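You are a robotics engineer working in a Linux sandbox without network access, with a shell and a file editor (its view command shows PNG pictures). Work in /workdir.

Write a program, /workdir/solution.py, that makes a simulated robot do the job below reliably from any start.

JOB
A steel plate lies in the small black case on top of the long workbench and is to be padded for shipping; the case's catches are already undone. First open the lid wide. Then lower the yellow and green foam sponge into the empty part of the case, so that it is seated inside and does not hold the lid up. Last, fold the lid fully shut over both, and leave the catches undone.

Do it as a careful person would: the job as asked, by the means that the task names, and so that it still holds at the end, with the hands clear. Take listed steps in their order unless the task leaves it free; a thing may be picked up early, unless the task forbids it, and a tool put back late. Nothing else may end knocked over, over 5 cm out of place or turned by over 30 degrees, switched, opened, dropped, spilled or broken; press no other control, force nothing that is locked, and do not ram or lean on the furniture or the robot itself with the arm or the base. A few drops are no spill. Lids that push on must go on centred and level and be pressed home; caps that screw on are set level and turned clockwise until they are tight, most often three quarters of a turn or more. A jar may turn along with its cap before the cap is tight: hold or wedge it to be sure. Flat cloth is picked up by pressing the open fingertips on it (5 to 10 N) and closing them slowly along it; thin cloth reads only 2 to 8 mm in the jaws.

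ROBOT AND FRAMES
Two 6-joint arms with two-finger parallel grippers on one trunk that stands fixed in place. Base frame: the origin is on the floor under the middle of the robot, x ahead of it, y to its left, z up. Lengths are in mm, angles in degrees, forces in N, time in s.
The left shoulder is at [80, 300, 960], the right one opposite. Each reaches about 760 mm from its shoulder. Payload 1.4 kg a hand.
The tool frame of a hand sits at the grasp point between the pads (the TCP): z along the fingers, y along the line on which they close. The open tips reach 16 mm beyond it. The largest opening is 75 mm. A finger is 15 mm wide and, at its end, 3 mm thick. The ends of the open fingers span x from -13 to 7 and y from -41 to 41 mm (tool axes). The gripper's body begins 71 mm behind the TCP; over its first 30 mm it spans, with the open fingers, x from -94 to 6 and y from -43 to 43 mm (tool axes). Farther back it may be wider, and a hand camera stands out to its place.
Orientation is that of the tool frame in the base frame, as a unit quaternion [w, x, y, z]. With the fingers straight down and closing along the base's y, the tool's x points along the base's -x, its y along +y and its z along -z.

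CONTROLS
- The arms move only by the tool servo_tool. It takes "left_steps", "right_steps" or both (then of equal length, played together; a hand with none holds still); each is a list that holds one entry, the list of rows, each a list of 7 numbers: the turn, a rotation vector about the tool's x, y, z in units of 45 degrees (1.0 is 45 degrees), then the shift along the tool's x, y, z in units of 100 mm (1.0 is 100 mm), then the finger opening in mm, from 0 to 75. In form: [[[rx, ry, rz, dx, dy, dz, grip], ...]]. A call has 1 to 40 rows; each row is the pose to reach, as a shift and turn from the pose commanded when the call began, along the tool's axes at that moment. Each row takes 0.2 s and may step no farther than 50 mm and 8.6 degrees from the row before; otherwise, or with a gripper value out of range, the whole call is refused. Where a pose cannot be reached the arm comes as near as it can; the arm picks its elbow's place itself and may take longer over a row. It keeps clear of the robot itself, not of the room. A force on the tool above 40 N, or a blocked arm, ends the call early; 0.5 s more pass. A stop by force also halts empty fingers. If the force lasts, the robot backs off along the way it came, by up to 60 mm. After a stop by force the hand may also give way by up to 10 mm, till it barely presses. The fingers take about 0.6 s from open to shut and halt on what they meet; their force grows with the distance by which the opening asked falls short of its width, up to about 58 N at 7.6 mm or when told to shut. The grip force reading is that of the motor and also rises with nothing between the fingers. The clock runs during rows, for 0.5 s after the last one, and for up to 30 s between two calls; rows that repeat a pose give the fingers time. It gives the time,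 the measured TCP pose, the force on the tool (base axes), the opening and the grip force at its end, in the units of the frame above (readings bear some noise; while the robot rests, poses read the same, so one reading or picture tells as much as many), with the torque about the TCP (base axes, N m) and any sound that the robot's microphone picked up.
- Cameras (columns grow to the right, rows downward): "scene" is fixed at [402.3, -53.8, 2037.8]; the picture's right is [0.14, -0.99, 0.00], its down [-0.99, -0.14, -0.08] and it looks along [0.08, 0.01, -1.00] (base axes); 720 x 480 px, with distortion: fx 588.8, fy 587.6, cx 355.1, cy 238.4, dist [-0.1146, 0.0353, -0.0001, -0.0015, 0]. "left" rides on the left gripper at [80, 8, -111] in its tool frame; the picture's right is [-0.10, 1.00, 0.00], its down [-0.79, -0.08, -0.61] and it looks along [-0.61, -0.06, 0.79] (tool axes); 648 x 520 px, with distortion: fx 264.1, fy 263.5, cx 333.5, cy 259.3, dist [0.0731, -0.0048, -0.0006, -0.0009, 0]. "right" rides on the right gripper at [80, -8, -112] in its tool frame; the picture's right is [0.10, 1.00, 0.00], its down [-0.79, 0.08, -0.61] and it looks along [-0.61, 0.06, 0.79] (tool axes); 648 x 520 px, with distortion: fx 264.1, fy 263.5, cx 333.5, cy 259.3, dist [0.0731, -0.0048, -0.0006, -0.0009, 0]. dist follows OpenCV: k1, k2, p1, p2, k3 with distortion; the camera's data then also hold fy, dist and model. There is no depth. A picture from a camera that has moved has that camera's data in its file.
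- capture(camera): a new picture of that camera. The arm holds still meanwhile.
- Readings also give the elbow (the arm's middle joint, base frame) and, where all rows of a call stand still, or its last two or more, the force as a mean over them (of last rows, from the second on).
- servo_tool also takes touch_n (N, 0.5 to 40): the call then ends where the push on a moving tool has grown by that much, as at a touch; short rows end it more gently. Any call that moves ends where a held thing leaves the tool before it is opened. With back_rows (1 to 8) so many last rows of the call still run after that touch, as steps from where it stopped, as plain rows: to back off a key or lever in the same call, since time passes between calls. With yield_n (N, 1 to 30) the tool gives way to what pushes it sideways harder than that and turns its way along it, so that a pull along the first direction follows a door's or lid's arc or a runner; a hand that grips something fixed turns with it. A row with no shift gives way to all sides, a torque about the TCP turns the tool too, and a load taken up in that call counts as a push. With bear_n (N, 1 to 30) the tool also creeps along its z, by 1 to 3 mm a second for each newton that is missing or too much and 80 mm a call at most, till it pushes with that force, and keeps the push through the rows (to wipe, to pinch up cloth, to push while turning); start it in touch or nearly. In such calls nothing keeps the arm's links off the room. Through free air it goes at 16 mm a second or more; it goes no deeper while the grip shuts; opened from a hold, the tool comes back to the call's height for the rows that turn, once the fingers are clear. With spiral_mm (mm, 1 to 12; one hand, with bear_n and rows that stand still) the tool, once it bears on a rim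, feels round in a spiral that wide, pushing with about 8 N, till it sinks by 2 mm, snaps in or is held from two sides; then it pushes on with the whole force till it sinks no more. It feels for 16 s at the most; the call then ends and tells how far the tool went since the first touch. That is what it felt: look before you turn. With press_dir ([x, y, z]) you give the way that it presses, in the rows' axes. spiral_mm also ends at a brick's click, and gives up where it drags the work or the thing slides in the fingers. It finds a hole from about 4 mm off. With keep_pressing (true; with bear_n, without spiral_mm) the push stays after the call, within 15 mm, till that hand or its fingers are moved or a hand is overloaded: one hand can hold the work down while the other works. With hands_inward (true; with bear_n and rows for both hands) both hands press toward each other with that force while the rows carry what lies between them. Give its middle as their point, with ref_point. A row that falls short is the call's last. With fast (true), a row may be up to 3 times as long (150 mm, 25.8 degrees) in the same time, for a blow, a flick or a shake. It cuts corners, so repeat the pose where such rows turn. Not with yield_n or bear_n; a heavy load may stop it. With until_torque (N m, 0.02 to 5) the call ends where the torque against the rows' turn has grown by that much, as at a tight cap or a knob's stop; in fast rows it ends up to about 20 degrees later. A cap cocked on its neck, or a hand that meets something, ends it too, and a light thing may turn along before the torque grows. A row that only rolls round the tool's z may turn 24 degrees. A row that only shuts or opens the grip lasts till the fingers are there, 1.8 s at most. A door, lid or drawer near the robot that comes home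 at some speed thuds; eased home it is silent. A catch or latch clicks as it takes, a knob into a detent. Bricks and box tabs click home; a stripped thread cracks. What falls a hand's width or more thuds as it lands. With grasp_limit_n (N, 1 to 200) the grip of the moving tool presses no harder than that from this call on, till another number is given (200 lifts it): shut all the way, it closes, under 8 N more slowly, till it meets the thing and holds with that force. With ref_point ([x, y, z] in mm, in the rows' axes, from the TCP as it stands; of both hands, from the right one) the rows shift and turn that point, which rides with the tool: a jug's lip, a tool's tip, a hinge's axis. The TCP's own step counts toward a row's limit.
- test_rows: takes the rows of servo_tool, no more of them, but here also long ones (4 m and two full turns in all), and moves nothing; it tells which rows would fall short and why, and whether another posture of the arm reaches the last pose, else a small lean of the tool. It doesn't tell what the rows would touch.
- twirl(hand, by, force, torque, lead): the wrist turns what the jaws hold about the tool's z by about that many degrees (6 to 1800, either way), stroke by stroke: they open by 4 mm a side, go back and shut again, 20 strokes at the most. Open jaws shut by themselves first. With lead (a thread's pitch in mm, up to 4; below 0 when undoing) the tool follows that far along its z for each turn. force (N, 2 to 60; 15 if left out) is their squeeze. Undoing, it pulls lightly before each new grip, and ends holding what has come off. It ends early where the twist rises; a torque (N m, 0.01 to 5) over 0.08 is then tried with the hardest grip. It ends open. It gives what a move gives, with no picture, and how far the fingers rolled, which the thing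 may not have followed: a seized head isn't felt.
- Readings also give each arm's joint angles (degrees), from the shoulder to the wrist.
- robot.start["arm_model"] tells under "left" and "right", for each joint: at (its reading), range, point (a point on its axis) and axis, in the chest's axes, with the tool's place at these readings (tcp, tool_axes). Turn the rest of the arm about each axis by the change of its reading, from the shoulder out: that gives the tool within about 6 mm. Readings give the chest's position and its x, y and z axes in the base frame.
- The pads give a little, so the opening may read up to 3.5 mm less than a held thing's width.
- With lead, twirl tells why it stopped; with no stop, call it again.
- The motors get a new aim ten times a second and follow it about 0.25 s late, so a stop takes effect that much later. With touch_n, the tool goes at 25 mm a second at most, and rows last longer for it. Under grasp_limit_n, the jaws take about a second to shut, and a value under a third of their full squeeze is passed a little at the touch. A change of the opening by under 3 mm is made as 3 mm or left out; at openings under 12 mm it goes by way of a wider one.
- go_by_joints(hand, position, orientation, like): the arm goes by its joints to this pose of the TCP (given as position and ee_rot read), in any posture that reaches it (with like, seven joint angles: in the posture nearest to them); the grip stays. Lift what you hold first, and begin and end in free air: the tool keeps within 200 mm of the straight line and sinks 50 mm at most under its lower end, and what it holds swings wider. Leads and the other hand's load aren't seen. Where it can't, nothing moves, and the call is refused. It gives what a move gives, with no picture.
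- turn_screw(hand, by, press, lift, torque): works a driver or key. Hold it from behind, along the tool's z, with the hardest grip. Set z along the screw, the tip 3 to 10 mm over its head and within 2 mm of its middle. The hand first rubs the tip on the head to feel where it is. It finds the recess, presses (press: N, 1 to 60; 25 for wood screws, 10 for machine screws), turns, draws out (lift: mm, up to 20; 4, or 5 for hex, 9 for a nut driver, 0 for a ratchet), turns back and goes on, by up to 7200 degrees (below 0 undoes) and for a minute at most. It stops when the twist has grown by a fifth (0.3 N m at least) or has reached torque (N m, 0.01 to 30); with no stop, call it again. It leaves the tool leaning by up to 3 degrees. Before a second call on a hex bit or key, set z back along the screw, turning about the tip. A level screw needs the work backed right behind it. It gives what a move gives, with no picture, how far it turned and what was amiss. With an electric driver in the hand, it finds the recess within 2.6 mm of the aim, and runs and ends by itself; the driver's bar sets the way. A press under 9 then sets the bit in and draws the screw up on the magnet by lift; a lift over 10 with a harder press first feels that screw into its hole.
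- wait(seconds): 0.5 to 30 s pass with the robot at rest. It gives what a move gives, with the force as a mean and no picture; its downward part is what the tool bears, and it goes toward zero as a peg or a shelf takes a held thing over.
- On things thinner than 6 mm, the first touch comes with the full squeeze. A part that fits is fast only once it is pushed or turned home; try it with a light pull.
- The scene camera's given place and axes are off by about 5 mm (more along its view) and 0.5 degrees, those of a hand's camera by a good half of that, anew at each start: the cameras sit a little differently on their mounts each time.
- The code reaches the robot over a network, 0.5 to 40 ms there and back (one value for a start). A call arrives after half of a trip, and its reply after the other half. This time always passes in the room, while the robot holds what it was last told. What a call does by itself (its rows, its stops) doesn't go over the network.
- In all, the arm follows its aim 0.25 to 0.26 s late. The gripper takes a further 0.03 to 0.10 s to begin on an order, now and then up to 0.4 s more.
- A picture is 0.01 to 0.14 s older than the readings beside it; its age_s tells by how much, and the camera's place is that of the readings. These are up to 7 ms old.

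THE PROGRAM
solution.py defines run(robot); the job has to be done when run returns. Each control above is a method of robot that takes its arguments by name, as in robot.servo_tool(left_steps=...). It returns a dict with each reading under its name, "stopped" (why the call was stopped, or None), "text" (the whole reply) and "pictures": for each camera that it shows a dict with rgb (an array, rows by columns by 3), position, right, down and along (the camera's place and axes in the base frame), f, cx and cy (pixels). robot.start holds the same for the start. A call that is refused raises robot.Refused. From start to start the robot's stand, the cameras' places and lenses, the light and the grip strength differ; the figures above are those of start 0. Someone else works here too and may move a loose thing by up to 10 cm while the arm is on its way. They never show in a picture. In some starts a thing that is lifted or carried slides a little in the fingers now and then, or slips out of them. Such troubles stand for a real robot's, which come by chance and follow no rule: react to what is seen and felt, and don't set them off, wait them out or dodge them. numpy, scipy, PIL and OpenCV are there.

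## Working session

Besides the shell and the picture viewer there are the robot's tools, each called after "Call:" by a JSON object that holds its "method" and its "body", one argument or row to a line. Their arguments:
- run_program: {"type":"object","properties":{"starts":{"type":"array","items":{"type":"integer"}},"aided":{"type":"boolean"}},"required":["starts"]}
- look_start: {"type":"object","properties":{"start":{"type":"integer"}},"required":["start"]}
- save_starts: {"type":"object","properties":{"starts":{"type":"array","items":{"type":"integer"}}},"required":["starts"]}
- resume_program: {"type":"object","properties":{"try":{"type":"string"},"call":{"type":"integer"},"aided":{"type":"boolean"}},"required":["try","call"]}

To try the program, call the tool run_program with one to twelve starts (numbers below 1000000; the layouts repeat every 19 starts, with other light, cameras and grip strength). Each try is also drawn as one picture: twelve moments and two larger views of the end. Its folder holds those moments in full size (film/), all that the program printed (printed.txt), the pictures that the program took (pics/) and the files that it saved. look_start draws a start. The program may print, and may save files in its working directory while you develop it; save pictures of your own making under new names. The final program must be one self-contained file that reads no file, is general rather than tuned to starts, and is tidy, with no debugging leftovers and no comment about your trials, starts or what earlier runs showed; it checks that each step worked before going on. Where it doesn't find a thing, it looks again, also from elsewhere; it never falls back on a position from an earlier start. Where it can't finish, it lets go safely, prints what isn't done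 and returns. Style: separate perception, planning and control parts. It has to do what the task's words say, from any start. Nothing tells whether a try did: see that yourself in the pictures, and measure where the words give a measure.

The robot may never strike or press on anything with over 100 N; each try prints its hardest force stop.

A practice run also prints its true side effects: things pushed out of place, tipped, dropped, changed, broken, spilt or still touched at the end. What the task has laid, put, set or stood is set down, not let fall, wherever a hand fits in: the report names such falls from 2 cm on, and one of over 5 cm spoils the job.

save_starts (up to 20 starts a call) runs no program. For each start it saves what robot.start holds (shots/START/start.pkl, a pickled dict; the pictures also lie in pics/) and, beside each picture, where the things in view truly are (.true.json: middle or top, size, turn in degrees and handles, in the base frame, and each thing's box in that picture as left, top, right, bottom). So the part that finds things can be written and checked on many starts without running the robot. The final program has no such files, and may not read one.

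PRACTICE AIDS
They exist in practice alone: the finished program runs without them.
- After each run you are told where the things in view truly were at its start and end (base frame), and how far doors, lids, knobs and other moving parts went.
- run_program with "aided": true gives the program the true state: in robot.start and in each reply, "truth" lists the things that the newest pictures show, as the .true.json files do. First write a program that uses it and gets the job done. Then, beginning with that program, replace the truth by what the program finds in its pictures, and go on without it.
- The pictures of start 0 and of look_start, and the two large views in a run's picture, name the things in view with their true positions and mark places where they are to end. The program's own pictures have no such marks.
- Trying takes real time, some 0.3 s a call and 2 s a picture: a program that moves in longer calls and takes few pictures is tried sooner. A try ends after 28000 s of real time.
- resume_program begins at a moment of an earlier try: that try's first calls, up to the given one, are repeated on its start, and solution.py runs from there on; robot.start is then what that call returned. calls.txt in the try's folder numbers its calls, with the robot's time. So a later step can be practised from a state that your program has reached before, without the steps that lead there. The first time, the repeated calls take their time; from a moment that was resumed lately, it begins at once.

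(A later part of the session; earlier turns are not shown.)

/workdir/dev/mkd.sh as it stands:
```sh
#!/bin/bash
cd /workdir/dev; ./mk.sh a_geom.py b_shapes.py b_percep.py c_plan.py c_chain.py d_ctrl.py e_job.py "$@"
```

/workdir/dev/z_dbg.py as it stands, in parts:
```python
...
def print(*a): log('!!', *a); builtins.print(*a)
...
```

Call:
{"method": "run_program", "body": {
  "starts": [0,1,2,3,4,5,6,7],
  "aided": true
}}

```text
start 0: the program crashed; ended at 0 s after 0 calls; force stops 0; side effects: none; picture: runs/024_start0/film.png
truly, at the start (base frame, mm): small socket case lid middle [580.0, -70.0, 969.0], turned to -0.0 degrees (shut 0.0, open 105.0); sponge middle [470.0, 140.0, 936.0]; oily rag middle [518.0, 280.0, 924.0], its own corners [[613.0, 382.0, 923.0], [417.0, 376.0, 925.0], [422.0, 179.0, 924.0], [619.0, 182.0, 923.0]], 100% lying open; small socket case right catch middle [428.0, 4.0, 953.0], turned to 80.0 degrees (shut 0.0, open 80.0); bench mat middle [492.0, -601.0, 920.0], its own corners [[624.0, -347.0, 923.0], [376.0, -347.0, 903.0], [377.0, -847.0, 892.0], [617.0, -848.0, 923.0]], 96% lying open; small socket case middle [571.0, -53.0, 939.0], turned -152.0 degrees; small socket case left catch middle [603.0, 97.0, 953.0], turned to 80.0 degrees (shut 0.0, open 80.0); steel plate middle [641.0, -38.0, 931.0], turned -62.0 degrees; nailer case left catch middle [546.0, -181.0, 540.0], turned to -0.0 degrees (shut 0.0, open 80.0); nailer case right catch middle [546.0, -459.0, 540.0], turned to -0.0 degrees (shut 0.0, open 80.0)
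truly, at the end (base frame, mm): small socket case lid middle [580.0, -70.0, 969.0], turned to -0.0 degrees (shut 0.0, open 105.0); sponge middle [470.0, 140.0, 936.0]; oily rag middle [518.0, 280.0, 924.0], its own corners [[613.0, 382.0, 923.0], [417.0, 376.0, 925.0], [422.0, 179.0, 924.0], [619.0, 182.0, 923.0]], 100% lying open; small socket case right catch middle [428.0, 4.0, 953.0], turned to 80.0 degrees (shut 0.0, open 80.0); bench mat middle [492.0, -601.0, 920.0], its own corners [[624.0, -347.0, 923.0], [376.0, -347.0, 903.0], [377.0, -847.0, 892.0], [617.0, -848.0, 923.0]], 96% lying open; small socket case middle [571.0, -53.0, 939.0], turned -152.0 degrees; small socket case left catch middle [603.0, 97.0, 953.0], turned to 80.0 degrees (shut 0.0, open 80.0); steel plate middle [641.0, -38.0, 931.0], turned -62.0 degrees; nailer case left catch middle [546.0, -181.0, 540.0], turned to -0.0 degrees (shut 0.0, open 80.0); nailer case right catch middle [546.0, -459.0, 540.0], turned to -0.0 degrees (shut 0.0, open 80.0)
truly, parts that move: small socket case lid turns from 0 (shut) to 105 (open) degrees: -0 at the start, -0 to -0 on the way, -0 at the end; small socket case right catch turns from 0 (shut) to 80 (open) degrees: 80 at the start, 80 to 80 on the way, 80 at the end; small socket case left catch turns from 0 (shut) to 80 (open) degrees: 80 at the start, 80 to 80 on the way, 80 at the end; nailer case left catch turns from 0 (shut) to 80 (open) degrees: -0 at the start, -0 to -0 on the way, -0 at the end; nailer case right catch turns from 0 (shut) to 80 (open) degrees: -0 at the start, -0 to -0 on the way, -0 at the end
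Traceback (most recent call last):
  File "solution.py", line 1034, in run
    job.prepare()
    ~~~~~~~~~~~^^
  File "solution.py", line 830, in prepare
    arm.park(back=0)
    ~~~~~~~~^^^^^^^^
  File "solution.py", line 775, in park
    self.move(*self.unstretched(self.command @ shift(0, 0, -way) for way in range(10, back + 1, 10)))
    ~~~~~~~~~^^^^^^^^^^^^^^^^^^^^^^^^^^^^^^^^^^^^^^^^^^^^^^^^^^^^^^^^^^^^^^^^^^^^^^^^^^^^^^^^^^^^^^^^
  File "solution.py", line 1085, in move
    log(f"#{_n[0]} t{self.rig.readings['t']:.1f} {self.side[0]} {self.pose[:3, 3].round().astype(int)} e{(self.pose[:3, 3] - self.command[:3, 3]).round().astype(int)} {norm(turn_vector(e)):.1f} g{self.opening}/{self.reading('finger_force')} el{self.reading('joint angles')[3]:.0f}" + _truth(self.rig.last))
                                                                                                                                                                                                                                                                                                   ^^^^^^^^^^^^^
AttributeError: 'Rig' object has no attribute 'last'

start 1: the program crashed; ended at 0 s after 0 calls; force stops 0; side effects: none; picture: runs/024_start1/film.png
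truly, at the start (base frame, mm): small socket case lid middle [580.0, -120.0, 969.0], turned to -0.0 degrees (shut 0.0, open 105.0); sponge middle [470.0, 90.0, 936.0]; oily rag middle [518.0, 230.0, 924.0], its own corners [[613.0, 332.0, 923.0], [417.0, 326.0, 925.0], [422.0, 129.0, 924.0], [619.0, 132.0, 923.0]], 100% lying open; small socket case right catch middle [428.0, -46.0, 953.0], turned to 80.0 degrees (shut 0.0, open 80.0); small socket case middle [571.0, -103.0, 939.0], turned -152.0 degrees; small socket case left catch middle [603.0, 47.0, 953.0], turned to 80.0 degrees (shut 0.0, open 80.0); bench mat middle [492.0, -651.0, 920.0], its own corners [[624.0, -397.0, 923.0], [376.0, -397.0, 903.0], [377.0, -897.0, 892.0], [617.0, -898.0, 923.0]], 96% lying open; steel plate middle [641.0, -88.0, 931.0], turned -62.0 degrees; nailer case left catch middle [546.0, -231.0, 540.0], turned to -0.0 degrees (shut 0.0, open 80.0)
truly, at the end (base frame, mm): small socket case lid middle [580.0, -120.0, 969.0], turned to -0.0 degrees (shut 0.0, open 105.0); sponge middle [470.0, 90.0, 936.0]; oily rag middle [518.0, 230.0, 924.0], its own corners [[613.0, 332.0, 923.0], [417.0, 326.0, 925.0], [422.0, 129.0, 924.0], [619.0, 132.0, 923.0]], 100% lying open; small socket case right catch middle [428.0, -46.0, 953.0], turned to 80.0 degrees (shut 0.0, open 80.0); small socket case middle [571.0, -103.0, 939.0], turned -152.0 degrees; small socket case left catch middle [603.0, 47.0, 953.0], turned to 80.0 degrees (shut 0.0, open 80.0); bench mat middle [492.0, -651.0, 920.0], its own corners [[624.0, -397.0, 923.0], [376.0, -397.0, 903.0], [377.0, -897.0, 892.0], [617.0, -898.0, 923.0]], 96% lying open; steel plate middle [641.0, -88.0, 931.0], turned -62.0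 degrees; nailer case left catch middle [546.0, -231.0, 540.0], turned to -0.0 degrees (shut 0.0, open 80.0)
truly, parts that move: small socket case lid turns from 0 (shut) to 105 (open) degrees: -0 at the start, -0 to -0 on the way, -0 at the end; small socket case right catch turns from 0 (shut) to 80 (open) degrees: 80 at the start, 80 to 80 on the way, 80 at the end; small socket case left catch turns from 0 (shut) to 80 (open) degrees: 80 at the start, 80 to 80 on the way, 80 at the end; nailer case left catch turns from 0 (shut) to 80 (open) degrees: -0 at the start, -0 to -0 on the way, -0 at the end
Traceback (most recent call last):
  File "solution.py", line 1034, in run
    job.prepare()
    ~~~~~~~~~~~^^
  File "solution.py", line 830, in prepare
    arm.park(back=0)
    ~~~~~~~~^^^^^^^^
  File "solution.py", line 775, in park
    self.move(*self.unstretched(self.command @ shift(0, 0, -way) for way in range(10, back + 1, 10)))
    ~~~~~~~~~^^^^^^^^^^^^^^^^^^^^^^^^^^^^^^^^^^^^^^^^^^^^^^^^^^^^^^^^^^^^^^^^^^^^^^^^^^^^^^^^^^^^^^^^
  File "solution.py", line 1085, in move
    log(f"#{_n[0]} t{self.rig.readings['t']:.1f} {self.side[0]} {self.pose[:3, 3].round().astype(int)} e{(self.pose[:3, 3] - self.command[:3, 3]).round().astype(int)} {norm(turn_vector(e)):.1f} g{self.opening}/{self.reading('finger_force')} el{self.reading('joint angles')[3]:.0f}" + _truth(self.rig.last))
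                                                                                                                                                                                                                                                                                                   ^^^^^^^^^^^^^
AttributeError: 'Rig' object has no attribute 'last'

start 2: the program crashed; ended at 0 s after 0 calls; force stops 0; side effects: none; picture: runs/024_start2/film.png
truly, at the start (base frame, mm): small socket case lid middle [530.0, -20.0, 969.0], turned to -0.0 degrees (shut 0.0, open 105.0); sponge middle [420.0, 190.0, 936.0]; oily rag middle [468.0, 330.0, 924.0], its own corners [[563.0, 432.0, 923.0], [367.0, 426.0, 925.0], [372.0, 229.0, 924.0], [569.0, 232.0, 923.0]], 100% lying open; bench mat middle [442.0, -551.0, 920.0], its own corners [[574.0, -297.0, 923.0], [326.0, -297.0, 903.0], [327.0, -797.0, 892.0], [567.0, -798.0, 923.0]], 96% lying open; small socket case right catch middle [378.0, 54.0, 953.0], turned to 80.0 degrees (shut 0.0, open 80.0); small socket case left catch middle [553.0, 147.0, 953.0], turned to 80.0 degrees (shut 0.0, open 80.0); small socket case middle [521.0, -3.0, 939.0], turned -152.0 degrees; paper cut list middle [710.0, 360.0, 920.0], its own corners [[787.0, 519.0, 920.0], [575.0, 474.0, 920.0], [633.0, 201.0, 920.0], [845.0, 246.0, 920.0]], 100% lying open
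truly, at the end (base frame, mm): small socket case lid middle [530.0, -20.0, 969.0], turned to -0.0 degrees (shut 0.0, open 105.0); sponge middle [420.0, 190.0, 936.0]; oily rag middle [468.0, 330.0, 924.0], its own corners [[563.0, 432.0, 923.0], [367.0, 426.0, 925.0], [372.0, 229.0, 924.0], [569.0, 232.0, 923.0]], 100% lying open; bench mat middle [442.0, -551.0, 920.0], its own corners [[574.0, -297.0, 923.0], [326.0, -297.0, 903.0], [327.0, -797.0, 892.0], [567.0, -798.0, 923.0]], 96% lying open; small socket case right catch middle [378.0, 54.0, 953.0], turned to 80.0 degrees (shut 0.0, open 80.0); small socket case left catch middle [553.0, 147.0, 953.0], turned to 80.0 degrees (shut 0.0, open 80.0); small socket case middle [521.0, -3.0, 939.0], turned -152.0 degrees; paper cut list middle [710.0, 360.0, 920.0], its own corners [[787.0, 519.0, 920.0], [575.0, 474.0, 920.0], [633.0, 201.0, 920.0], [845.0, 246.0, 920.0]], 100% lying open
truly, parts that move: small socket case lid turns from 0 (shut) to 105 (open) degrees: -0 at the start, -0 to -0 on the way, -0 at the end; small socket case right catch turns from 0 (shut) to 80 (open) degrees: 80 at the start, 80 to 80 on the way, 80 at the end; small socket case left catch turns from 0 (shut) to 80 (open) degrees: 80 at the start, 80 to 80 on the way, 80 at the end
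Traceback (most recent call last):
  File "solution.py", line 1034, in run
    job.prepare()
    ~~~~~~~~~~~^^
  File "solution.py", line 830, in prepare
    arm.park(back=0)
    ~~~~~~~~^^^^^^^^
  File "solution.py", line 775, in park
    self.move(*self.unstretched(self.command @ shift(0, 0, -way) for way in range(10, back + 1, 10)))
    ~~~~~~~~~^^^^^^^^^^^^^^^^^^^^^^^^^^^^^^^^^^^^^^^^^^^^^^^^^^^^^^^^^^^^^^^^^^^^^^^^^^^^^^^^^^^^^^^^
  File "solution.py", line 1085, in move
    log(f"#{_n[0]} t{self.rig.readings['t']:.1f} {self.side[0]} {self.pose[:3, 3].round().astype(int)} e{(self.pose[:3, 3] - self.command[:3, 3]).round().astype(int)} {norm(turn_vector(e)):.1f} g{self.opening}/{self.reading('finger_force')} el{self.reading('joint angles')[3]:.0f}" + _truth(self.rig.last))
                                                                                                                                                                                                                                                                                                   ^^^^^^^^^^^^^
AttributeError: 'Rig' object has no attribute 'last'

start 3: the program crashed; ended at 0 s after 0 calls; force stops 0; side effects: none; picture: runs/024_start3/film.png
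truly, at the start (base frame, mm): small socket case lid middle [580.0, -70.0, 969.0], turned to -0.0 degrees (shut 0.0, open 105.0); sponge middle [470.0, 140.0, 936.0]; oily rag middle [518.0, 280.0, 924.0], its own corners [[613.0, 382.0, 923.0], [417.0, 376.0, 925.0], [422.0, 179.0, 924.0], [619.0, 182.0, 923.0]], 100% lying open; small socket case right catch middle [428.0, 4.0, 953.0], turned to 80.0 degrees (shut 0.0, open 80.0); bench mat middle [492.0, -601.0, 920.0], its own corners [[624.0, -347.0, 923.0], [376.0, -347.0, 903.0], [377.0, -847.0, 892.0], [617.0, -848.0, 923.0]], 96% lying open; small socket case middle [571.0, -53.0, 939.0], turned -152.0 degrees; small socket case left catch middle [603.0, 97.0, 953.0], turned to 80.0 degrees (shut 0.0, open 80.0); steel plate middle [641.0, -38.0, 931.0], turned -62.0 degrees; nailer case left catch middle [546.0, -181.0, 540.0], turned to -0.0 degrees (shut 0.0, open 80.0); nailer case right catch middle [546.0, -459.0, 540.0], turned to -0.0 degrees (shut 0.0, open 80.0)
truly, at the end (base frame, mm): small socket case lid middle [580.0, -70.0, 969.0], turned to -0.0 degrees (shut 0.0, open 105.0); sponge middle [470.0, 140.0, 936.0]; oily rag middle [518.0, 280.0, 924.0], its own corners [[613.0, 382.0, 923.0], [417.0, 376.0, 925.0], [422.0, 179.0, 924.0], [619.0, 182.0, 923.0]], 100% lying open; small socket case right catch middle [428.0, 4.0, 953.0], turned to 80.0 degrees (shut 0.0, open 80.0); bench mat middle [492.0, -601.0, 920.0], its own corners [[624.0, -347.0, 923.0], [376.0, -347.0, 903.0], [377.0, -847.0, 892.0], [617.0, -848.0, 923.0]], 96% lying open; small socket case middle [571.0, -53.0, 939.0], turned -152.0 degrees; small socket case left catch middle [603.0, 97.0, 953.0], turned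 to 80.0 degrees (shut 0.0, open 80.0); steel plate middle [641.0, -38.0, 931.0], turned -62.0 degrees; nailer case left catch middle [546.0, -181.0, 540.0], turned to -0.0 degrees (shut 0.0, open 80.0); nailer case right catch middle [546.0, -459.0, 540.0], turned to -0.0 degrees (shut 0.0, open 80.0)
truly, parts that move: small socket case lid turns from 0 (shut) to 105 (open) degrees: -0 at the start, -0 to -0 on the way, -0 at the end; small socket case right catch turns from 0 (shut) to 80 (open) degrees: 80 at the start, 80 to 80 on the way, 80 at the end; small socket case left catch turns from 0 (shut) to 80 (open) degrees: 80 at the start, 80 to 80 on the way, 80 at the end; nailer case left catch turns from 0 (shut) to 80 (open) degrees: -0 at the start, -0 to -0 on the way, -0 at the end; nailer case right catch turns from 0 (shut) to 80 (open) degrees: -0 at the start, -0 to -0 on the way, -0 at the end
Traceback (most recent call last):
  File "solution.py", line 1034, in run
    job.prepare()
    ~~~~~~~~~~~^^
  File "solution.py", line 830, in prepare
    arm.park(back=0)
    ~~~~~~~~^^^^^^^^
  File "solution.py", line 775, in park
    self.move(*self.unstretched(self.command @ shift(0, 0, -way) for way in range(10, back + 1, 10)))
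    ~~~~~~~~~^^^^^^^^^^^^^^^^^^^^^^^^^^^^^^^^^^^^^^^^^^^^^^^^^^^^^^^^^^^^^^^^^^^^^^^^^^^^^^^^^^^^^^^^
  File "solution.py", line 1085, in move
    log(f"#{_n[0]} t{self.rig.readings['t']:.1f} {self.side[0]} {self.pose[:3, 3].round().astype(int)} e{(self.pose[:3, 3] - self.command[:3, 3]).round().astype(int)} {norm(turn_vector(e)):.1f} g{self.opening}/{self.reading('finger_force')} el{self.reading('joint angles')[3]:.0f}" + _truth(self.rig.last))
                                                                                                                                                                                                                                                                                                   ^^^^^^^^^^^^^
AttributeError: 'Rig' object has no attribute 'last'

start 4: the program crashed; ended at 0 s after 0 calls; force stops 0; side effects: none; picture: runs/024_start4/film.png
truly, at the start (base frame, mm): small socket case lid middle [580.0, -120.0, 969.0], turned to -0.0 degrees (shut 0.0, open 105.0); sponge middle [470.0, 90.0, 936.0]; oily rag middle [518.0, 230.0, 924.0], its own corners [[613.0, 332.0, 923.0], [417.0, 326.0, 925.0], [422.0, 129.0, 924.0], [619.0, 132.0, 923.0]], 100% lying open; small socket case right catch middle [428.0, -46.0, 953.0], turned to 80.0 degrees (shut 0.0, open 80.0); small socket case middle [571.0, -103.0, 939.0], turned -152.0 degrees; small socket case left catch middle [603.0, 47.0, 953.0], turned to 80.0 degrees (shut 0.0, open 80.0); bench mat middle [492.0, -651.0, 920.0], its own corners [[624.0, -397.0, 923.0], [376.0, -397.0, 903.0], [377.0, -897.0, 892.0], [617.0, -898.0, 923.0]], 96% lying open; steel plate middle [641.0, -88.0, 931.0], turned -62.0 degrees; nailer case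 left catch middle [546.0, -231.0, 540.0], turned to -0.0 degrees (shut 0.0, open 80.0)
truly, at the end (base frame, mm): small socket case lid middle [580.0, -120.0, 969.0], turned to -0.0 degrees (shut 0.0, open 105.0); sponge middle [470.0, 90.0, 936.0]; oily rag middle [518.0, 230.0, 924.0], its own corners [[613.0, 332.0, 923.0], [417.0, 326.0, 925.0], [422.0, 129.0, 924.0], [619.0, 132.0, 923.0]], 100% lying open; small socket case right catch middle [428.0, -46.0, 953.0], turned to 80.0 degrees (shut 0.0, open 80.0); small socket case middle [571.0, -103.0, 939.0], turned -152.0 degrees; small socket case left catch middle [603.0, 47.0, 953.0], turned to 80.0 degrees (shut 0.0, open 80.0); bench mat middle [492.0, -651.0, 920.0], its own corners [[624.0, -397.0, 923.0], [376.0, -397.0, 903.0], [377.0, -897.0, 892.0], [617.0, -898.0, 923.0]], 96% lying open; steel plate middle [641.0, -88.0, 931.0], turned -62.0 degrees; nailer case left catch middle [546.0, -231.0, 540.0], turned to -0.0 degrees (shut 0.0, open 80.0)
truly, parts that move: small socket case lid turns from 0 (shut) to 105 (open) degrees: -0 at the start, -0 to -0 on the way, -0 at the end; small socket case right catch turns from 0 (shut) to 80 (open) degrees: 80 at the start, 80 to 80 on the way, 80 at the end; small socket case left catch turns from 0 (shut) to 80 (open) degrees: 80 at the start, 80 to 80 on the way, 80 at the end; nailer case left catch turns from 0 (shut) to 80 (open) degrees: -0 at the start, -0 to -0 on the way, -0 at the end
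Traceback (most recent call last):
  File "solution.py", line 1034, in run
    job.prepare()
    ~~~~~~~~~~~^^
  File "solution.py", line 830, in prepare
    arm.park(back=0)
    ~~~~~~~~^^^^^^^^
  File "solution.py", line 775, in park
    self.move(*self.unstretched(self.command @ shift(0, 0, -way) for way in range(10, back + 1, 10)))
    ~~~~~~~~~^^^^^^^^^^^^^^^^^^^^^^^^^^^^^^^^^^^^^^^^^^^^^^^^^^^^^^^^^^^^^^^^^^^^^^^^^^^^^^^^^^^^^^^^
  File "solution.py", line 1085, in move
    log(f"#{_n[0]} t{self.rig.readings['t']:.1f} {self.side[0]} {self.pose[:3, 3].round().astype(int)} e{(self.pose[:3, 3] - self.command[:3, 3]).round().astype(int)} {norm(turn_vector(e)):.1f} g{self.opening}/{self.reading('finger_force')} el{self.reading('joint angles')[3]:.0f}" + _truth(self.rig.last))
                                                                                                                                                                                                                                                                                                   ^^^^^^^^^^^^^
AttributeError: 'Rig' object has no attribute 'last'

start 5: the program crashed; ended at 0 s after 0 calls; force stops 0; side effects: none; picture: runs/024_start5/film.png
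truly, at the start (base frame, mm): small socket case lid middle [530.0, -20.0, 969.0], turned to -0.0 degrees (shut 0.0, open 105.0); sponge middle [420.0, 190.0, 936.0]; oily rag middle [468.0, 330.0, 924.0], its own corners [[563.0, 432.0, 923.0], [367.0, 426.0, 925.0], [372.0, 229.0, 924.0], [569.0, 232.0, 923.0]], 100% lying open; bench mat middle [442.0, -551.0, 920.0], its own corners [[574.0, -297.0, 923.0], [326.0, -297.0, 903.0], [327.0, -797.0, 892.0], [567.0, -798.0, 923.0]], 96% lying open; small socket case right catch middle [378.0, 54.0, 953.0], turned to 80.0 degrees (shut 0.0, open 80.0); small socket case left catch middle [553.0, 147.0, 953.0], turned to 80.0 degrees (shut 0.0, open 80.0); small socket case middle [521.0, -3.0, 939.0], turned -152.0 degrees; steel plate middle [591.0, 12.0, 931.0], turned -62.0 degrees; paper cut list middle [710.0, 360.0, 920.0], its own corners [[787.0, 519.0, 920.0], [575.0, 474.0, 920.0], [633.0, 201.0, 920.0], [845.0, 246.0, 920.0]], 100% lying open
truly, at the end (base frame, mm): small socket case lid middle [530.0, -20.0, 969.0], turned to -0.0 degrees (shut 0.0, open 105.0); sponge middle [420.0, 190.0, 936.0]; oily rag middle [468.0, 330.0, 924.0], its own corners [[563.0, 432.0, 923.0], [367.0, 426.0, 925.0], [372.0, 229.0, 924.0], [569.0, 232.0, 923.0]], 100% lying open; bench mat middle [442.0, -551.0, 920.0], its own corners [[574.0, -297.0, 923.0], [326.0, -297.0, 903.0], [327.0, -797.0, 892.0], [567.0, -798.0, 923.0]], 96% lying open; small socket case right catch middle [378.0, 54.0, 953.0], turned to 80.0 degrees (shut 0.0, open 80.0); small socket case left catch middle [553.0, 147.0, 953.0], turned to 80.0 degrees (shut 0.0, open 80.0); small socket case middle [521.0, -3.0, 939.0], turned -152.0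 degrees; steel plate middle [591.0, 12.0, 931.0], turned -62.0 degrees; paper cut list middle [710.0, 360.0, 920.0], its own corners [[787.0, 519.0, 920.0], [575.0, 474.0, 920.0], [633.0, 201.0, 920.0], [845.0, 246.0, 920.0]], 100% lying open
truly, parts that move: small socket case lid turns from 0 (shut) to 105 (open) degrees: -0 at the start, -0 to -0 on the way, -0 at the end; small socket case right catch turns from 0 (shut) to 80 (open) degrees: 80 at the start, 80 to 80 on the way, 80 at the end; small socket case left catch turns from 0 (shut) to 80 (open) degrees: 80 at the start, 80 to 80 on the way, 80 at the end
Traceback (most recent call last):
  File "solution.py", line 1034, in run
    job.prepare()
    ~~~~~~~~~~~^^
  File "solution.py", line 830, in prepare
    arm.park(back=0)
    ~~~~~~~~^^^^^^^^
  File "solution.py", line 775, in park
    self.move(*self.unstretched(self.command @ shift(0, 0, -way) for way in range(10, back + 1, 10)))
    ~~~~~~~~~^^^^^^^^^^^^^^^^^^^^^^^^^^^^^^^^^^^^^^^^^^^^^^^^^^^^^^^^^^^^^^^^^^^^^^^^^^^^^^^^^^^^^^^^
  File "solution.py", line 1085, in move
    log(f"#{_n[0]} t{self.rig.readings['t']:.1f} {self.side[0]} {self.pose[:3, 3].round().astype(int)} e{(self.pose[:3, 3] - self.command[:3, 3]).round().astype(int)} {norm(turn_vector(e)):.1f} g{self.opening}/{self.reading('finger_force')} el{self.reading('joint angles')[3]:.0f}" + _truth(self.rig.last))
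                                                                                                                                                                                                                                                                                                   ^^^^^^^^^^^^^
AttributeError: 'Rig' object has no attribute 'last'

start 6: the program crashed; ended at 0 s after 0 calls; force stops 0; side effects: none; picture: runs/024_start6/film.png
truly, at the start (base frame, mm): small socket case lid middle [580.0, -70.0, 969.0], turned to -0.0 degrees (shut 0.0, open 105.0); sponge middle [470.0, 140.0, 936.0]; oily rag middle [518.0, 280.0, 924.0], its own corners [[613.0, 382.0, 923.0], [417.0, 376.0, 925.0], [422.0, 179.0, 924.0], [619.0, 182.0, 923.0]], 100% lying open; small socket case right catch middle [428.0, 4.0, 953.0], turned to 80.0 degrees (shut 0.0, open 80.0); bench mat middle [492.0, -601.0, 920.0], its own corners [[624.0, -347.0, 923.0], [376.0, -347.0, 903.0], [377.0, -847.0, 892.0], [617.0, -848.0, 923.0]], 96% lying open; small socket case middle [571.0, -53.0, 939.0], turned -152.0 degrees; small socket case left catch middle [603.0, 97.0, 953.0], turned to 80.0 degrees (shut 0.0, open 80.0); nailer case left catch middle [546.0, -181.0, 540.0], turned to -0.0 degrees (shut 0.0, open 80.0); nailer case right catch middle [546.0, -459.0, 540.0], turned to -0.0 degrees (shut 0.0, open 80.0)
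truly, at the end (base frame, mm): small socket case lid middle [580.0, -70.0, 969.0], turned to -0.0 degrees (shut 0.0, open 105.0); sponge middle [470.0, 140.0, 936.0]; oily rag middle [518.0, 280.0, 924.0], its own corners [[613.0, 382.0, 923.0], [417.0, 376.0, 925.0], [422.0, 179.0, 924.0], [619.0, 182.0, 923.0]], 100% lying open; small socket case right catch middle [428.0, 4.0, 953.0], turned to 80.0 degrees (shut 0.0, open 80.0); bench mat middle [492.0, -601.0, 920.0], its own corners [[624.0, -347.0, 923.0], [376.0, -347.0, 903.0], [377.0, -847.0, 892.0], [617.0, -848.0, 923.0]], 96% lying open; small socket case middle [571.0, -53.0, 939.0], turned -152.0 degrees; small socket case left catch middle [603.0, 97.0, 953.0], turned to 80.0 degrees (shut 0.0, open 80.0); nailer case left catch middle [546.0, -181.0, 540.0], turned to -0.0 degrees (shut 0.0, open 80.0); nailer case right catch middle [546.0, -459.0, 540.0], turned to -0.0 degrees (shut 0.0, open 80.0)
truly, parts that move: small socket case lid turns from 0 (shut) to 105 (open) degrees: -0 at the start, -0 to -0 on the way, -0 at the end; small socket case right catch turns from 0 (shut) to 80 (open) degrees: 80 at the start, 80 to 80 on the way, 80 at the end; small socket case left catch turns from 0 (shut) to 80 (open) degrees: 80 at the start, 80 to 80 on the way, 80 at the end; nailer case left catch turns from 0 (shut) to 80 (open) degrees: -0 at the start, -0 to -0 on the way, -0 at the end; nailer case right catch turns from 0 (shut) to 80 (open) degrees: -0 at the start, -0 to -0 on the way, -0 at the end
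Traceback (most recent call last):
  File "solution.py", line 1034, in run
    job.prepare()
    ~~~~~~~~~~~^^
  File "solution.py", line 830, in prepare
    arm.park(back=0)
    ~~~~~~~~^^^^^^^^
  File "solution.py", line 775, in park
    self.move(*self.unstretched(self.command @ shift(0, 0, -way) for way in range(10, back + 1, 10)))
    ~~~~~~~~~^^^^^^^^^^^^^^^^^^^^^^^^^^^^^^^^^^^^^^^^^^^^^^^^^^^^^^^^^^^^^^^^^^^^^^^^^^^^^^^^^^^^^^^^
  File "solution.py", line 1085, in move
    log(f"#{_n[0]} t{self.rig.readings['t']:.1f} {self.side[0]} {self.pose[:3, 3].round().astype(int)} e{(self.pose[:3, 3] - self.command[:3, 3]).round().astype(int)} {norm(turn_vector(e)):.1f} g{self.opening}/{self.reading('finger_force')} el{self.reading('joint angles')[3]:.0f}" + _truth(self.rig.last))
                                                                                                                                                                                                                                                                                                   ^^^^^^^^^^^^^
AttributeError: 'Rig' object has no attribute 'last'

start 7: the program crashed; ended at 0 s after 0 calls; force stops 0; side effects: none; picture: runs/024_start7/film.png
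truly, at the start (base frame, mm): small socket case lid middle [580.0, -120.0, 969.0], turned to -0.0 degrees (shut 0.0, open 105.0); sponge middle [470.0, 90.0, 936.0]; oily rag middle [518.0, 230.0, 924.0], its own corners [[613.0, 332.0, 923.0], [417.0, 326.0, 925.0], [422.0, 129.0, 924.0], [619.0, 132.0, 923.0]], 100% lying open; small socket case right catch middle [428.0, -46.0, 953.0], turned to 80.0 degrees (shut 0.0, open 80.0); small socket case middle [571.0, -103.0, 939.0], turned -152.0 degrees; bench mat middle [492.0, -651.0, 920.0], its own corners [[624.0, -397.0, 923.0], [376.0, -397.0, 903.0], [377.0, -897.0, 892.0], [617.0, -898.0, 923.0]], 96% lying open; small socket case left catch middle [603.0, 47.0, 953.0], turned to 80.0 degrees (shut 0.0, open 80.0); nailer case left catch middle [546.0, -231.0, 540.0], turned to -0.0 degrees (shut 0.0, open 80.0)
truly, at the end (base frame, mm): small socket case lid middle [580.0, -120.0, 969.0], turned to -0.0 degrees (shut 0.0, open 105.0); sponge middle [470.0, 90.0, 936.0]; oily rag middle [518.0, 230.0, 924.0], its own corners [[613.0, 332.0, 923.0], [417.0, 326.0, 925.0], [422.0, 129.0, 924.0], [619.0, 132.0, 923.0]], 100% lying open; small socket case right catch middle [428.0, -46.0, 953.0], turned to 80.0 degrees (shut 0.0, open 80.0); small socket case middle [571.0, -103.0, 939.0], turned -152.0 degrees; bench mat middle [492.0, -651.0, 920.0], its own corners [[624.0, -397.0, 923.0], [376.0, -397.0, 903.0], [377.0, -897.0, 892.0], [617.0, -898.0, 923.0]], 96% lying open; small socket case left catch middle [603.0, 47.0, 953.0], turned to 80.0 degrees (shut 0.0, open 80.0); nailer case left catch middle [546.0, -231.0, 540.0], turned to -0.0 degrees (shut 0.0, open 80.0)
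truly, parts that move: small socket case lid turns from 0 (shut) to 105 (open) degrees: -0 at the start, -0 to -0 on the way, -0 at the end; small socket case right catch turns from 0 (shut) to 80 (open) degrees: 80 at the start, 80 to 80 on the way, 80 at the end; small socket case left catch turns from 0 (shut) to 80 (open) degrees: 80 at the start, 80 to 80 on the way, 80 at the end; nailer case left catch turns from 0 (shut) to 80 (open) degrees: -0 at the start, -0 to -0 on the way, -0 at the end
Traceback (most recent call last):
  File "solution.py", line 1034, in run
    job.prepare()
    ~~~~~~~~~~~^^
  File "solution.py", line 830, in prepare
    arm.park(back=0)
    ~~~~~~~~^^^^^^^^
  File "solution.py", line 775, in park
    self.move(*self.unstretched(self.command @ shift(0, 0, -way) for way in range(10, back + 1, 10)))
    ~~~~~~~~~^^^^^^^^^^^^^^^^^^^^^^^^^^^^^^^^^^^^^^^^^^^^^^^^^^^^^^^^^^^^^^^^^^^^^^^^^^^^^^^^^^^^^^^^
  File "solution.py", line 1085, in move
    log(f"#{_n[0]} t{self.rig.readings['t']:.1f} {self.side[0]} {self.pose[:3, 3].round().astype(int)} e{(self.pose[:3, 3] - self.command[:3, 3]).round().astype(int)} {norm(turn_vector(e)):.1f} g{self.opening}/{self.reading('finger_force')} el{self.reading('joint angles')[3]:.0f}" + _truth(self.rig.last))
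                                                                                                                                                                                                                                                                                                   ^^^^^^^^^^^^^
AttributeError: 'Rig' object has no attribute 'last'
```

```bash
cd /workdir; sed -i "s/_truth(self.rig.last))/_truth(getattr(self.rig, 'last', {})))/" dev/z_dbg.py; dev/mkd.sh z_dbg.py y_drop.py; python3 -m pyflakes solution.py 2>&1 | head; python3 - <<'E'
import pickle,zlib,numpy as np
for n in range(19):
    try: s=pickle.load(open(f'/workdir/shots/{n}/start.pkl','rb'))
    except Exception as e: continue
    print(n, round(np.random.default_rng(zlib.crc32(s['pictures']['scene']['rgb'].tobytes()) + 1).uniform(165,295)), end='; ')
E
```

```text
python3.13: No module named pyflakes
0 264; 1 256; 2 235; 3 278; 4 200; 5 250; 6 245; 7 262; 8 226; 9 174; 10 247; 11 267; 12 294; 13 179; 14 221; 15 208; 16 216; 17 168; 18 272; 
```

Call:
{"method": "run_program", "body": {
  "starts": [0,1],
  "aided": true
}}

```text
start 0: the program ran to its end; ended at 161 s after 87 calls; force stops 0; side effects: none; picture: runs/025_start0/film.png
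truly, at the start (base frame, mm): small socket case lid middle [580.0, -70.0, 969.0], turned to -0.0 degrees (shut 0.0, open 105.0); sponge middle [470.0, 140.0, 936.0]; oily rag middle [518.0, 280.0, 924.0], its own corners [[613.0, 382.0, 923.0], [417.0, 376.0, 925.0], [422.0, 179.0, 924.0], [619.0, 182.0, 923.0]], 100% lying open; small socket case right catch middle [428.0, 4.0, 953.0], turned to 80.0 degrees (shut 0.0, open 80.0); bench mat middle [492.0, -601.0, 920.0], its own corners [[624.0, -347.0, 923.0], [376.0, -347.0, 903.0], [377.0, -847.0, 892.0], [617.0, -848.0, 923.0]], 96% lying open; small socket case middle [571.0, -53.0, 939.0], turned -152.0 degrees; small socket case left catch middle [603.0, 97.0, 953.0], turned to 80.0 degrees (shut 0.0, open 80.0); steel plate middle [641.0, -38.0, 931.0], turned -62.0 degrees; nailer case left catch middle [546.0, -181.0, 540.0], turned to -0.0 degrees (shut 0.0, open 80.0); nailer case right catch middle [546.0, -459.0, 540.0], turned to -0.0 degrees (shut 0.0, open 80.0)
truly, at the end (base frame, mm): small socket case lid middle [650.0, -202.0, 1061.0], turned to 105.0 degrees (shut 0.0, open 105.0); sponge middle [535.0, -40.0, 946.0]; small socket case top [580.0, -70.0, 925.0], turned -152.0 degrees; oily rag middle [518.0, 280.0, 924.0], its own corners [[613.0, 382.0, 923.0], [417.0, 376.0, 925.0], [422.0, 179.0, 924.0], [619.0, 182.0, 923.0]], 100% lying open; bench mat middle [492.0, -601.0, 920.0], its own corners [[624.0, -347.0, 923.0], [376.0, -347.0, 903.0], [377.0, -847.0, 892.0], [617.0, -848.0, 923.0]], 96% lying open; small socket case right catch middle [429.0, 4.0, 953.0], turned to 80.0 degrees (shut 0.0, open 80.0)
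truly, parts that move: small socket case lid turns from 0 (shut) to 105 (open) degrees: -0 at the start, -0 to 105 on the way, 105 at the end; small socket case right catch turns from 0 (shut) to 80 (open) degrees: 80 at the start, 80 to 80 on the way, 80 at the end; small socket case left catch turns from 0 (shut) to 80 (open) degrees: 80 at the start, 80 to 80 on the way, 80 at the end; nailer case left catch turns from 0 (shut) to 80 (open) degrees: -0 at the start, -0 to -0 on the way, -0 at the end; nailer case right catch turns from 0 (shut) to 80 (open) degrees: -0 at the start, -0 to -0 on the way, -0 at the end; palm sander switch turns from 0 (shut) to 50 (open) degrees: -0 at the start, -0 to -0 on the way, -0 at the end
Starting the step over: staged drop.
Starting the step over: the left hand can't reach its goal.
Starting the step over: the left hand can't reach its goal.
Starting the step over: the left hand can't reach its goal.
Starting the step over: the left hand can't reach its goal.

start 1: the program ran to its end; ended at 162 s after 95 calls; force stops 0; side effects: none; picture: runs/025_start1/film.png
truly, at the start (base frame, mm): small socket case lid middle [580.0, -120.0, 969.0], turned to -0.0 degrees (shut 0.0, open 105.0); sponge middle [470.0, 90.0, 936.0]; oily rag middle [518.0, 230.0, 924.0], its own corners [[613.0, 332.0, 923.0], [417.0, 326.0, 925.0], [422.0, 129.0, 924.0], [619.0, 132.0, 923.0]], 100% lying open; small socket case right catch middle [428.0, -46.0, 953.0], turned to 80.0 degrees (shut 0.0, open 80.0); small socket case middle [571.0, -103.0, 939.0], turned -152.0 degrees; small socket case left catch middle [603.0, 47.0, 953.0], turned to 80.0 degrees (shut 0.0, open 80.0); bench mat middle [492.0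, -651.0, 920.0], its own corners [[624.0, -397.0, 923.0], [376.0, -397.0, 903.0], [377.0, -897.0, 892.0], [617.0, -898.0, 923.0]], 96% lying open; steel plate middle [641.0, -88.0, 931.0], turned -62.0 degrees; nailer case left catch middle [546.0, -231.0, 540.0], turned to -0.0 degrees (shut 0.0, open 80.0)
truly, at the end (base frame, mm): small socket case lid middle [650.0, -252.0, 1061.0], turned to 105.0 degrees (shut 0.0, open 105.0); sponge middle [509.0, -132.0, 941.0]; small socket case top [580.0, -120.0, 925.0], turned -152.0 degrees; oily rag middle [518.0, 230.0, 924.0], its own corners [[613.0, 332.0, 923.0], [417.0, 326.0, 925.0], [422.0, 129.0, 924.0], [619.0, 132.0, 923.0]], 100% lying open; bench mat middle [492.0, -651.0, 920.0], its own corners [[624.0, -397.0, 923.0], [376.0, -397.0, 903.0], [377.0, -897.0, 892.0], [617.0, -898.0, 923.0]], 96% lying open; small socket case right catch middle [428.0, -46.0, 953.0], turned to 80.0 degrees (shut 0.0, open 80.0); small socket case middle [571.0, -103.0, 939.0], turned -152.0 degrees
truly, parts that move: small socket case lid turns from 0 (shut) to 105 (open) degrees: -0 at the start, -0 to 105 on the way, 105 at the end; small socket case right catch turns from 0 (shut) to 80 (open) degrees: 80 at the start, 80 to 80 on the way, 80 at the end; small socket case left catch turns from 0 (shut) to 80 (open) degrees: 80 at the start, 80 to 80 on the way, 80 at the end; nailer case left catch turns from 0 (shut) to 80 (open) degrees: -0 at the start, -0 to -0 on the way, -0 at the end; palm sander switch turns from 0 (shut) to 50 (open) degrees: -0 at the start, -0 to -0 on the way, -0 at the end; sander pad turns from 0 (shut) to 360 (open) degrees: 0 at the start, 0 to 0 on the way, 0 at the end
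Starting the step over: staged drop.
```

```bash
cd /workdir; sed -n '/STAGED/,$p' runs/025_start0/log.txt | grep -v fit_sponge | cut -c1-135 | sed 's/ lid=105//; s/ case=.*//' | head -42; echo; sed -n '/STAGED/,$p' runs/025_start1/log.txt | grep -v fit_sponge | cut -c1-135 | sed 's/ lid=105//; s/ case=.*//' | sed -n '6,40p'
```

```text
!! STAGED DROP at y 170
#58 t100.6 l [ 517   -6 1028] e[ 0  0 -6] 0.9 g0.0/0.8 el75 sp=[535,-40,946],y31,p-13,r-0
#59 t102.0 l [ 517   -5 1028] e[ 1  0 -6] 0.9 g74.8/0.0 el75 sp=[535,-40,946],y31,p-13,r-0
!! Starting the step over: staged drop.
#60 t103.7 l [ 491   31 1067] e[ 4 -3 -1] 0.2 g74.8/0.0 el80 sp=[535,-40,946],y31,p-13,r-0
#60 t103.7 l [ 491   31 1067] e[ 4 -3 -1] 0.2 g74.8/0.0 el80 sp=[535,-40,946],y31,p-13,r-0
#61 t107.8 l [ 272  401 1017] e[2 1 2] 1.2 g74.8/0.0 el106 sp=[535,-40,946],y31,p-13,r-0
#62 t109.5 r [ 413 -364 1123] e[ 1  0 -2] 0.3 g58.1/0.0 el134 sp=[535,-40,946],y31,p-13,r-0
#62 t109.5 r [ 413 -364 1123] e[ 1  0 -2] 0.3 g58.1/0.0 el134 sp=[535,-40,946],y31,p-13,r-0
#63 t112.8 r [ 273 -400 1015] e[3 0 0] 1.2 g75.0/0.0 el107 sp=[535,-40,946],y31,p-13,r-0
    find_case [ 642.2 -171.3  942.4] 27.9 ang 105 m 0.93
    worst_overhang -3 [1. 0. 0.] at [-26.5 160.1 -16.9]
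    worst_overhang -3 [1. 0. 0.] at [-26.5 160.1 -16.9]
#65 t117.2 l [ 497   98 1029] e[-2  4  1] 0.7 g17.8/0.2 el73 sp=[535,-40,946],y31,p-13,r-0
    track_case [-0.8 -0.8  4.3] [-2.1 -0.   0.9] ang 105.0 m 0.99 tcp [  1.  304.7  66.4]
!! #67 left hand out of reach, approached as far as the arm can row 5 (row 5: the arm can't take that pose from this posture; short by 
#67 t118.8 l [ 562   25 1037] e[0 0 0] 0.0 g14.8/0.1 el19 sp=[535,-40,946],y31,p-13,r-0
!! Starting the step over: the left hand can't reach its goal.
#68 t120.5 l [ 539   61 1064] e[  0   0 -15] 2.7 g14.8/0.1 el22 sp=[535,-40,946],y31,p-13,r-0
#68 t120.5 l [ 539   61 1064] e[  0   0 -15] 2.7 g14.8/0.1 el22 sp=[535,-40,946],y31,p-13,r-0
#69 t124.7 l [ 270  399 1020] e[ 0 -1  5] 2.1 g74.9/0.0 el104 sp=[535,-40,946],y31,p-13,r-0
    find_case [ 642.2 -171.3  942.3] 28.0 ang 105 m 0.92
    worst_overhang -3 [1. 0. 0.] at [-26.6 162.  -16.9]
    worst_overhang -3 [1. 0. 0.] at [-26.6 162.  -16.9]
#71 t129.3 l [ 498   96 1020] e[ 0  2 -8] 2.5 g17.9/0.1 el70 sp=[535,-40,946],y31,p-13,r-0
    track_case [-0.3 -0.5  3.8] [-1.9  0.1  1. ] ang 105.0 m 0.99 tcp [  1.  302.   58.4]
!! #73 left hand out of reach, approached as far as the arm can row 5 (row 5: the arm can't take that pose from this posture; short by 
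#73 t131.0 l [ 558   30 1020] e[0 0 0] 0.0 g14.9/0.1 el22 sp=[535,-40,946],y31,p-13,r-0
!! Starting the step over: the left hand can't reach its goal.
#74 t132.5 l [ 539   59 1039] e[ -2   0 -18] 3.0 g14.9/0.0 el24 sp=[535,-40,946],y31,p-13,r-0
#74 t132.5 l [ 539   59 1039] e[ -2   0 -18] 3.0 g14.9/0.0 el24 sp=[535,-40,946],y31,p-13,r-0
#75 t136.7 l [ 266  402 1019] e[-4  2  4] 1.5 g74.6/0.1 el105 sp=[535,-40,946],y31,p-13,r-0
    find_case [ 642.2 -171.3  942.2] 27.9 ang 105 m 0.94
    worst_overhang -2 [1. 0. 0.] at [-26.5 159.3 -16.9]
    worst_overhang -2 [1. 0. 0.] at [-26.5 159.3 -16.9]
#77 t141.2 l [ 494   97 1023] e[-5  3 -5] 1.9 g17.8/0.2 el73 sp=[535,-40,946],y31,p-13,r-0
    track_case [-0.2  0.   4.5] [-1.9  0.1  0.9] ang 105.0 m 1.00 tcp [ -2.9 305.   60.4]
!! #79 left hand out of reach, approached as far as the arm can row 5 (row 5: the arm can't take that pose from this posture; short by 
#79 t142.8 l [ 559   30 1027] e[0 0 0] 0.0 g17.8/0.1 el19 sp=[535,-40,946],y31,p-13,r-0
!! Starting the step over: the left hand can't reach its goal.
#80 t144.6 l [ 540   63 1048] e[  2  -3 -23] 3.1 g17.8/0.1 el19 sp=[535,-40,946],y31,p-13,r-0
#80 t144.6 l [ 540   63 1048] e[  2  -3 -23] 3.1 g17.8/0.1 el19 sp=[535,-40,946],y31,p-13,r-0

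#60 t104.9 l [ 459   67 1061] e[ 2 -3 -1] 0.2 g74.5/0.0 el92 sp=[482,6,958],y20,p6,r-13
#61 t108.6 l [ 271  398 1015] e[ 1 -2  0] 0.8 g74.5/0.2 el107 sp=[482,6,958],y20,p6,r-13
#62 t110.3 r [ 420 -403 1146] e[ 2 -1 -1] 0.3 g58.0/0.0 el122 sp=[482,6,958],y20,p6,r-13
#62 t110.3 r [ 420 -403 1146] e[ 2 -1 -1] 0.3 g58.0/0.0 el122 sp=[482,6,958],y20,p6,r-13
#63 t113.7 r [ 272 -401 1017] e[ 2 -1  2] 0.9 g75.1/0.2 el106 sp=[482,6,958],y20,p6,r-13
    find_case [ 637.2 -222.5  949.9] 28.2 ang 105 m 0.91
    plan_transfer grip [-20.    0.   11.5] tilt 48 bed [-68. 143. -17.] -92
#65 t119.4 l [ 454   81 1023] e[-3  4  1] 0.9 g74.5/0.0 el88 sp=[482,6,958],y20,p6,r-13
    plan_transfer grip [-20.    0.   11.5] tilt 30 bed [-68.  143.   -5.4] -72
#67 t122.0 l [ 446   77 1036] e[ 0 -1 -2] 0.7 g74.5/0.1 el101 sp=[482,6,958],y20,p6,r-13
#69 t125.7 l [ 464   43 1008] e[-3  2  0] 0.3 g74.5/0.1 el101 sp=[482,6,958],y20,p6,r-13
#71 t127.3 l [474  27 999] e[1 1 8] 0.7 g74.5/0.0 el101 sp=[482,6,958],y20,p6,r-13
#73 t128.8 l [472  24 975] e[0 1 5] 0.5 g74.5/0.0 el106 sp=[482,6,958],y20,p6,r-13
#75 t130.1 l [474  21 969] e[1 1 7] 0.6 g74.5/0.1 el107 sp=[482,6,958],y20,p6,r-13
#77 t134.4 l [474  21 967] e[0 1 5] 0.6 g41.5/6.1 el107 sp=[483,6,957],y20,p6,r-13
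    held_patch [333.3 218.2]
#79 t136.3 l [ 475   21 1005] e[ 1  1 -9] 0.9 g38.9/6.0 el99 sp=[484,5,991],y20,p5,r-9
#80 t138.7 l [ 448   78 1014] e[ 3 -1 -1] 0.2 g38.9/6.5 el106 sp=[465,67,998],y47,p-3,r-3
    held_patch [332.5 210. ]
    track_case [-3.9 -1.1  6.8] [ 0.5 -3.6 -1.8] ang 105.0 m 1.00 tcp [-20.  353.1  48.6]
#83 t140.1 l [ 444   70 1013] e[ 1  1 -4] 0.9 g38.9/6.2 el108 sp=[461,59,997],y46,p-1,r-4
#84 t141.0 l [ 444   69 1013] e[-1  2 -6] 0.9 g38.9/6.3 el108 sp=[461,59,997],y47,p-1,r-4
#85 t141.9 l [ 446   69 1017] e[-1  2 -5] 0.5 g38.9/6.0 el108 sp=[463,58,1001],y46,p0,r-4
#86 t145.8 l [ 514  -67 1028] e[0 2 4] 0.5 g38.9/6.2 el68 sp=[533,-77,1011],y46,p1,r-4
#87 t147.7 l [ 482 -114 1014] e[-2  3  1] 0.6 g38.9/6.0 el66 sp=[501,-124,995],y45,p2,r-3
#88 t148.6 l [ 485 -118 1019] e[0 2 4] 0.5 g38.9/5.8 el64 sp=[504,-128,1001],y46,p1,r-4
    held_patch [331.9 211.8]
#90 t150.3 l [ 487 -117  990] e[0 1 3] 0.4 g38.9/6.5 el63 sp=[505,-127,971],y46,p1,r-1
#91 t152.2 l [ 488 -119  972] e[ 0 -2  9] 1.2 g38.9/6.0 el59 sp=[506,-128,952],y46,p1,r4
#92 t154.4 l [ 489 -120  974] e[ 0 -2 10] 1.4 g74.8/0.1 el59 sp=[509,-132,941],y43,p0,r0
#93 t157.1 l [ 455  -86 1020] e[ 4 -2 -3] 0.3 g74.8/0.0 el65 sp=[509,-132,941],y43,p0,r0
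#94 t162.2 l [ 271  399 1014] e[ 1 -1 -1] 0.3 g74.8/0.1 el107 sp=[509,-132,941],y43,p0,r0
    find_case [ 636.9 -222.3  951.7] 28.1 ang 105 m 0.96
    worst_overhang -30 [0. 1. 0.] at [-65.7 133.6 -16.9]
```

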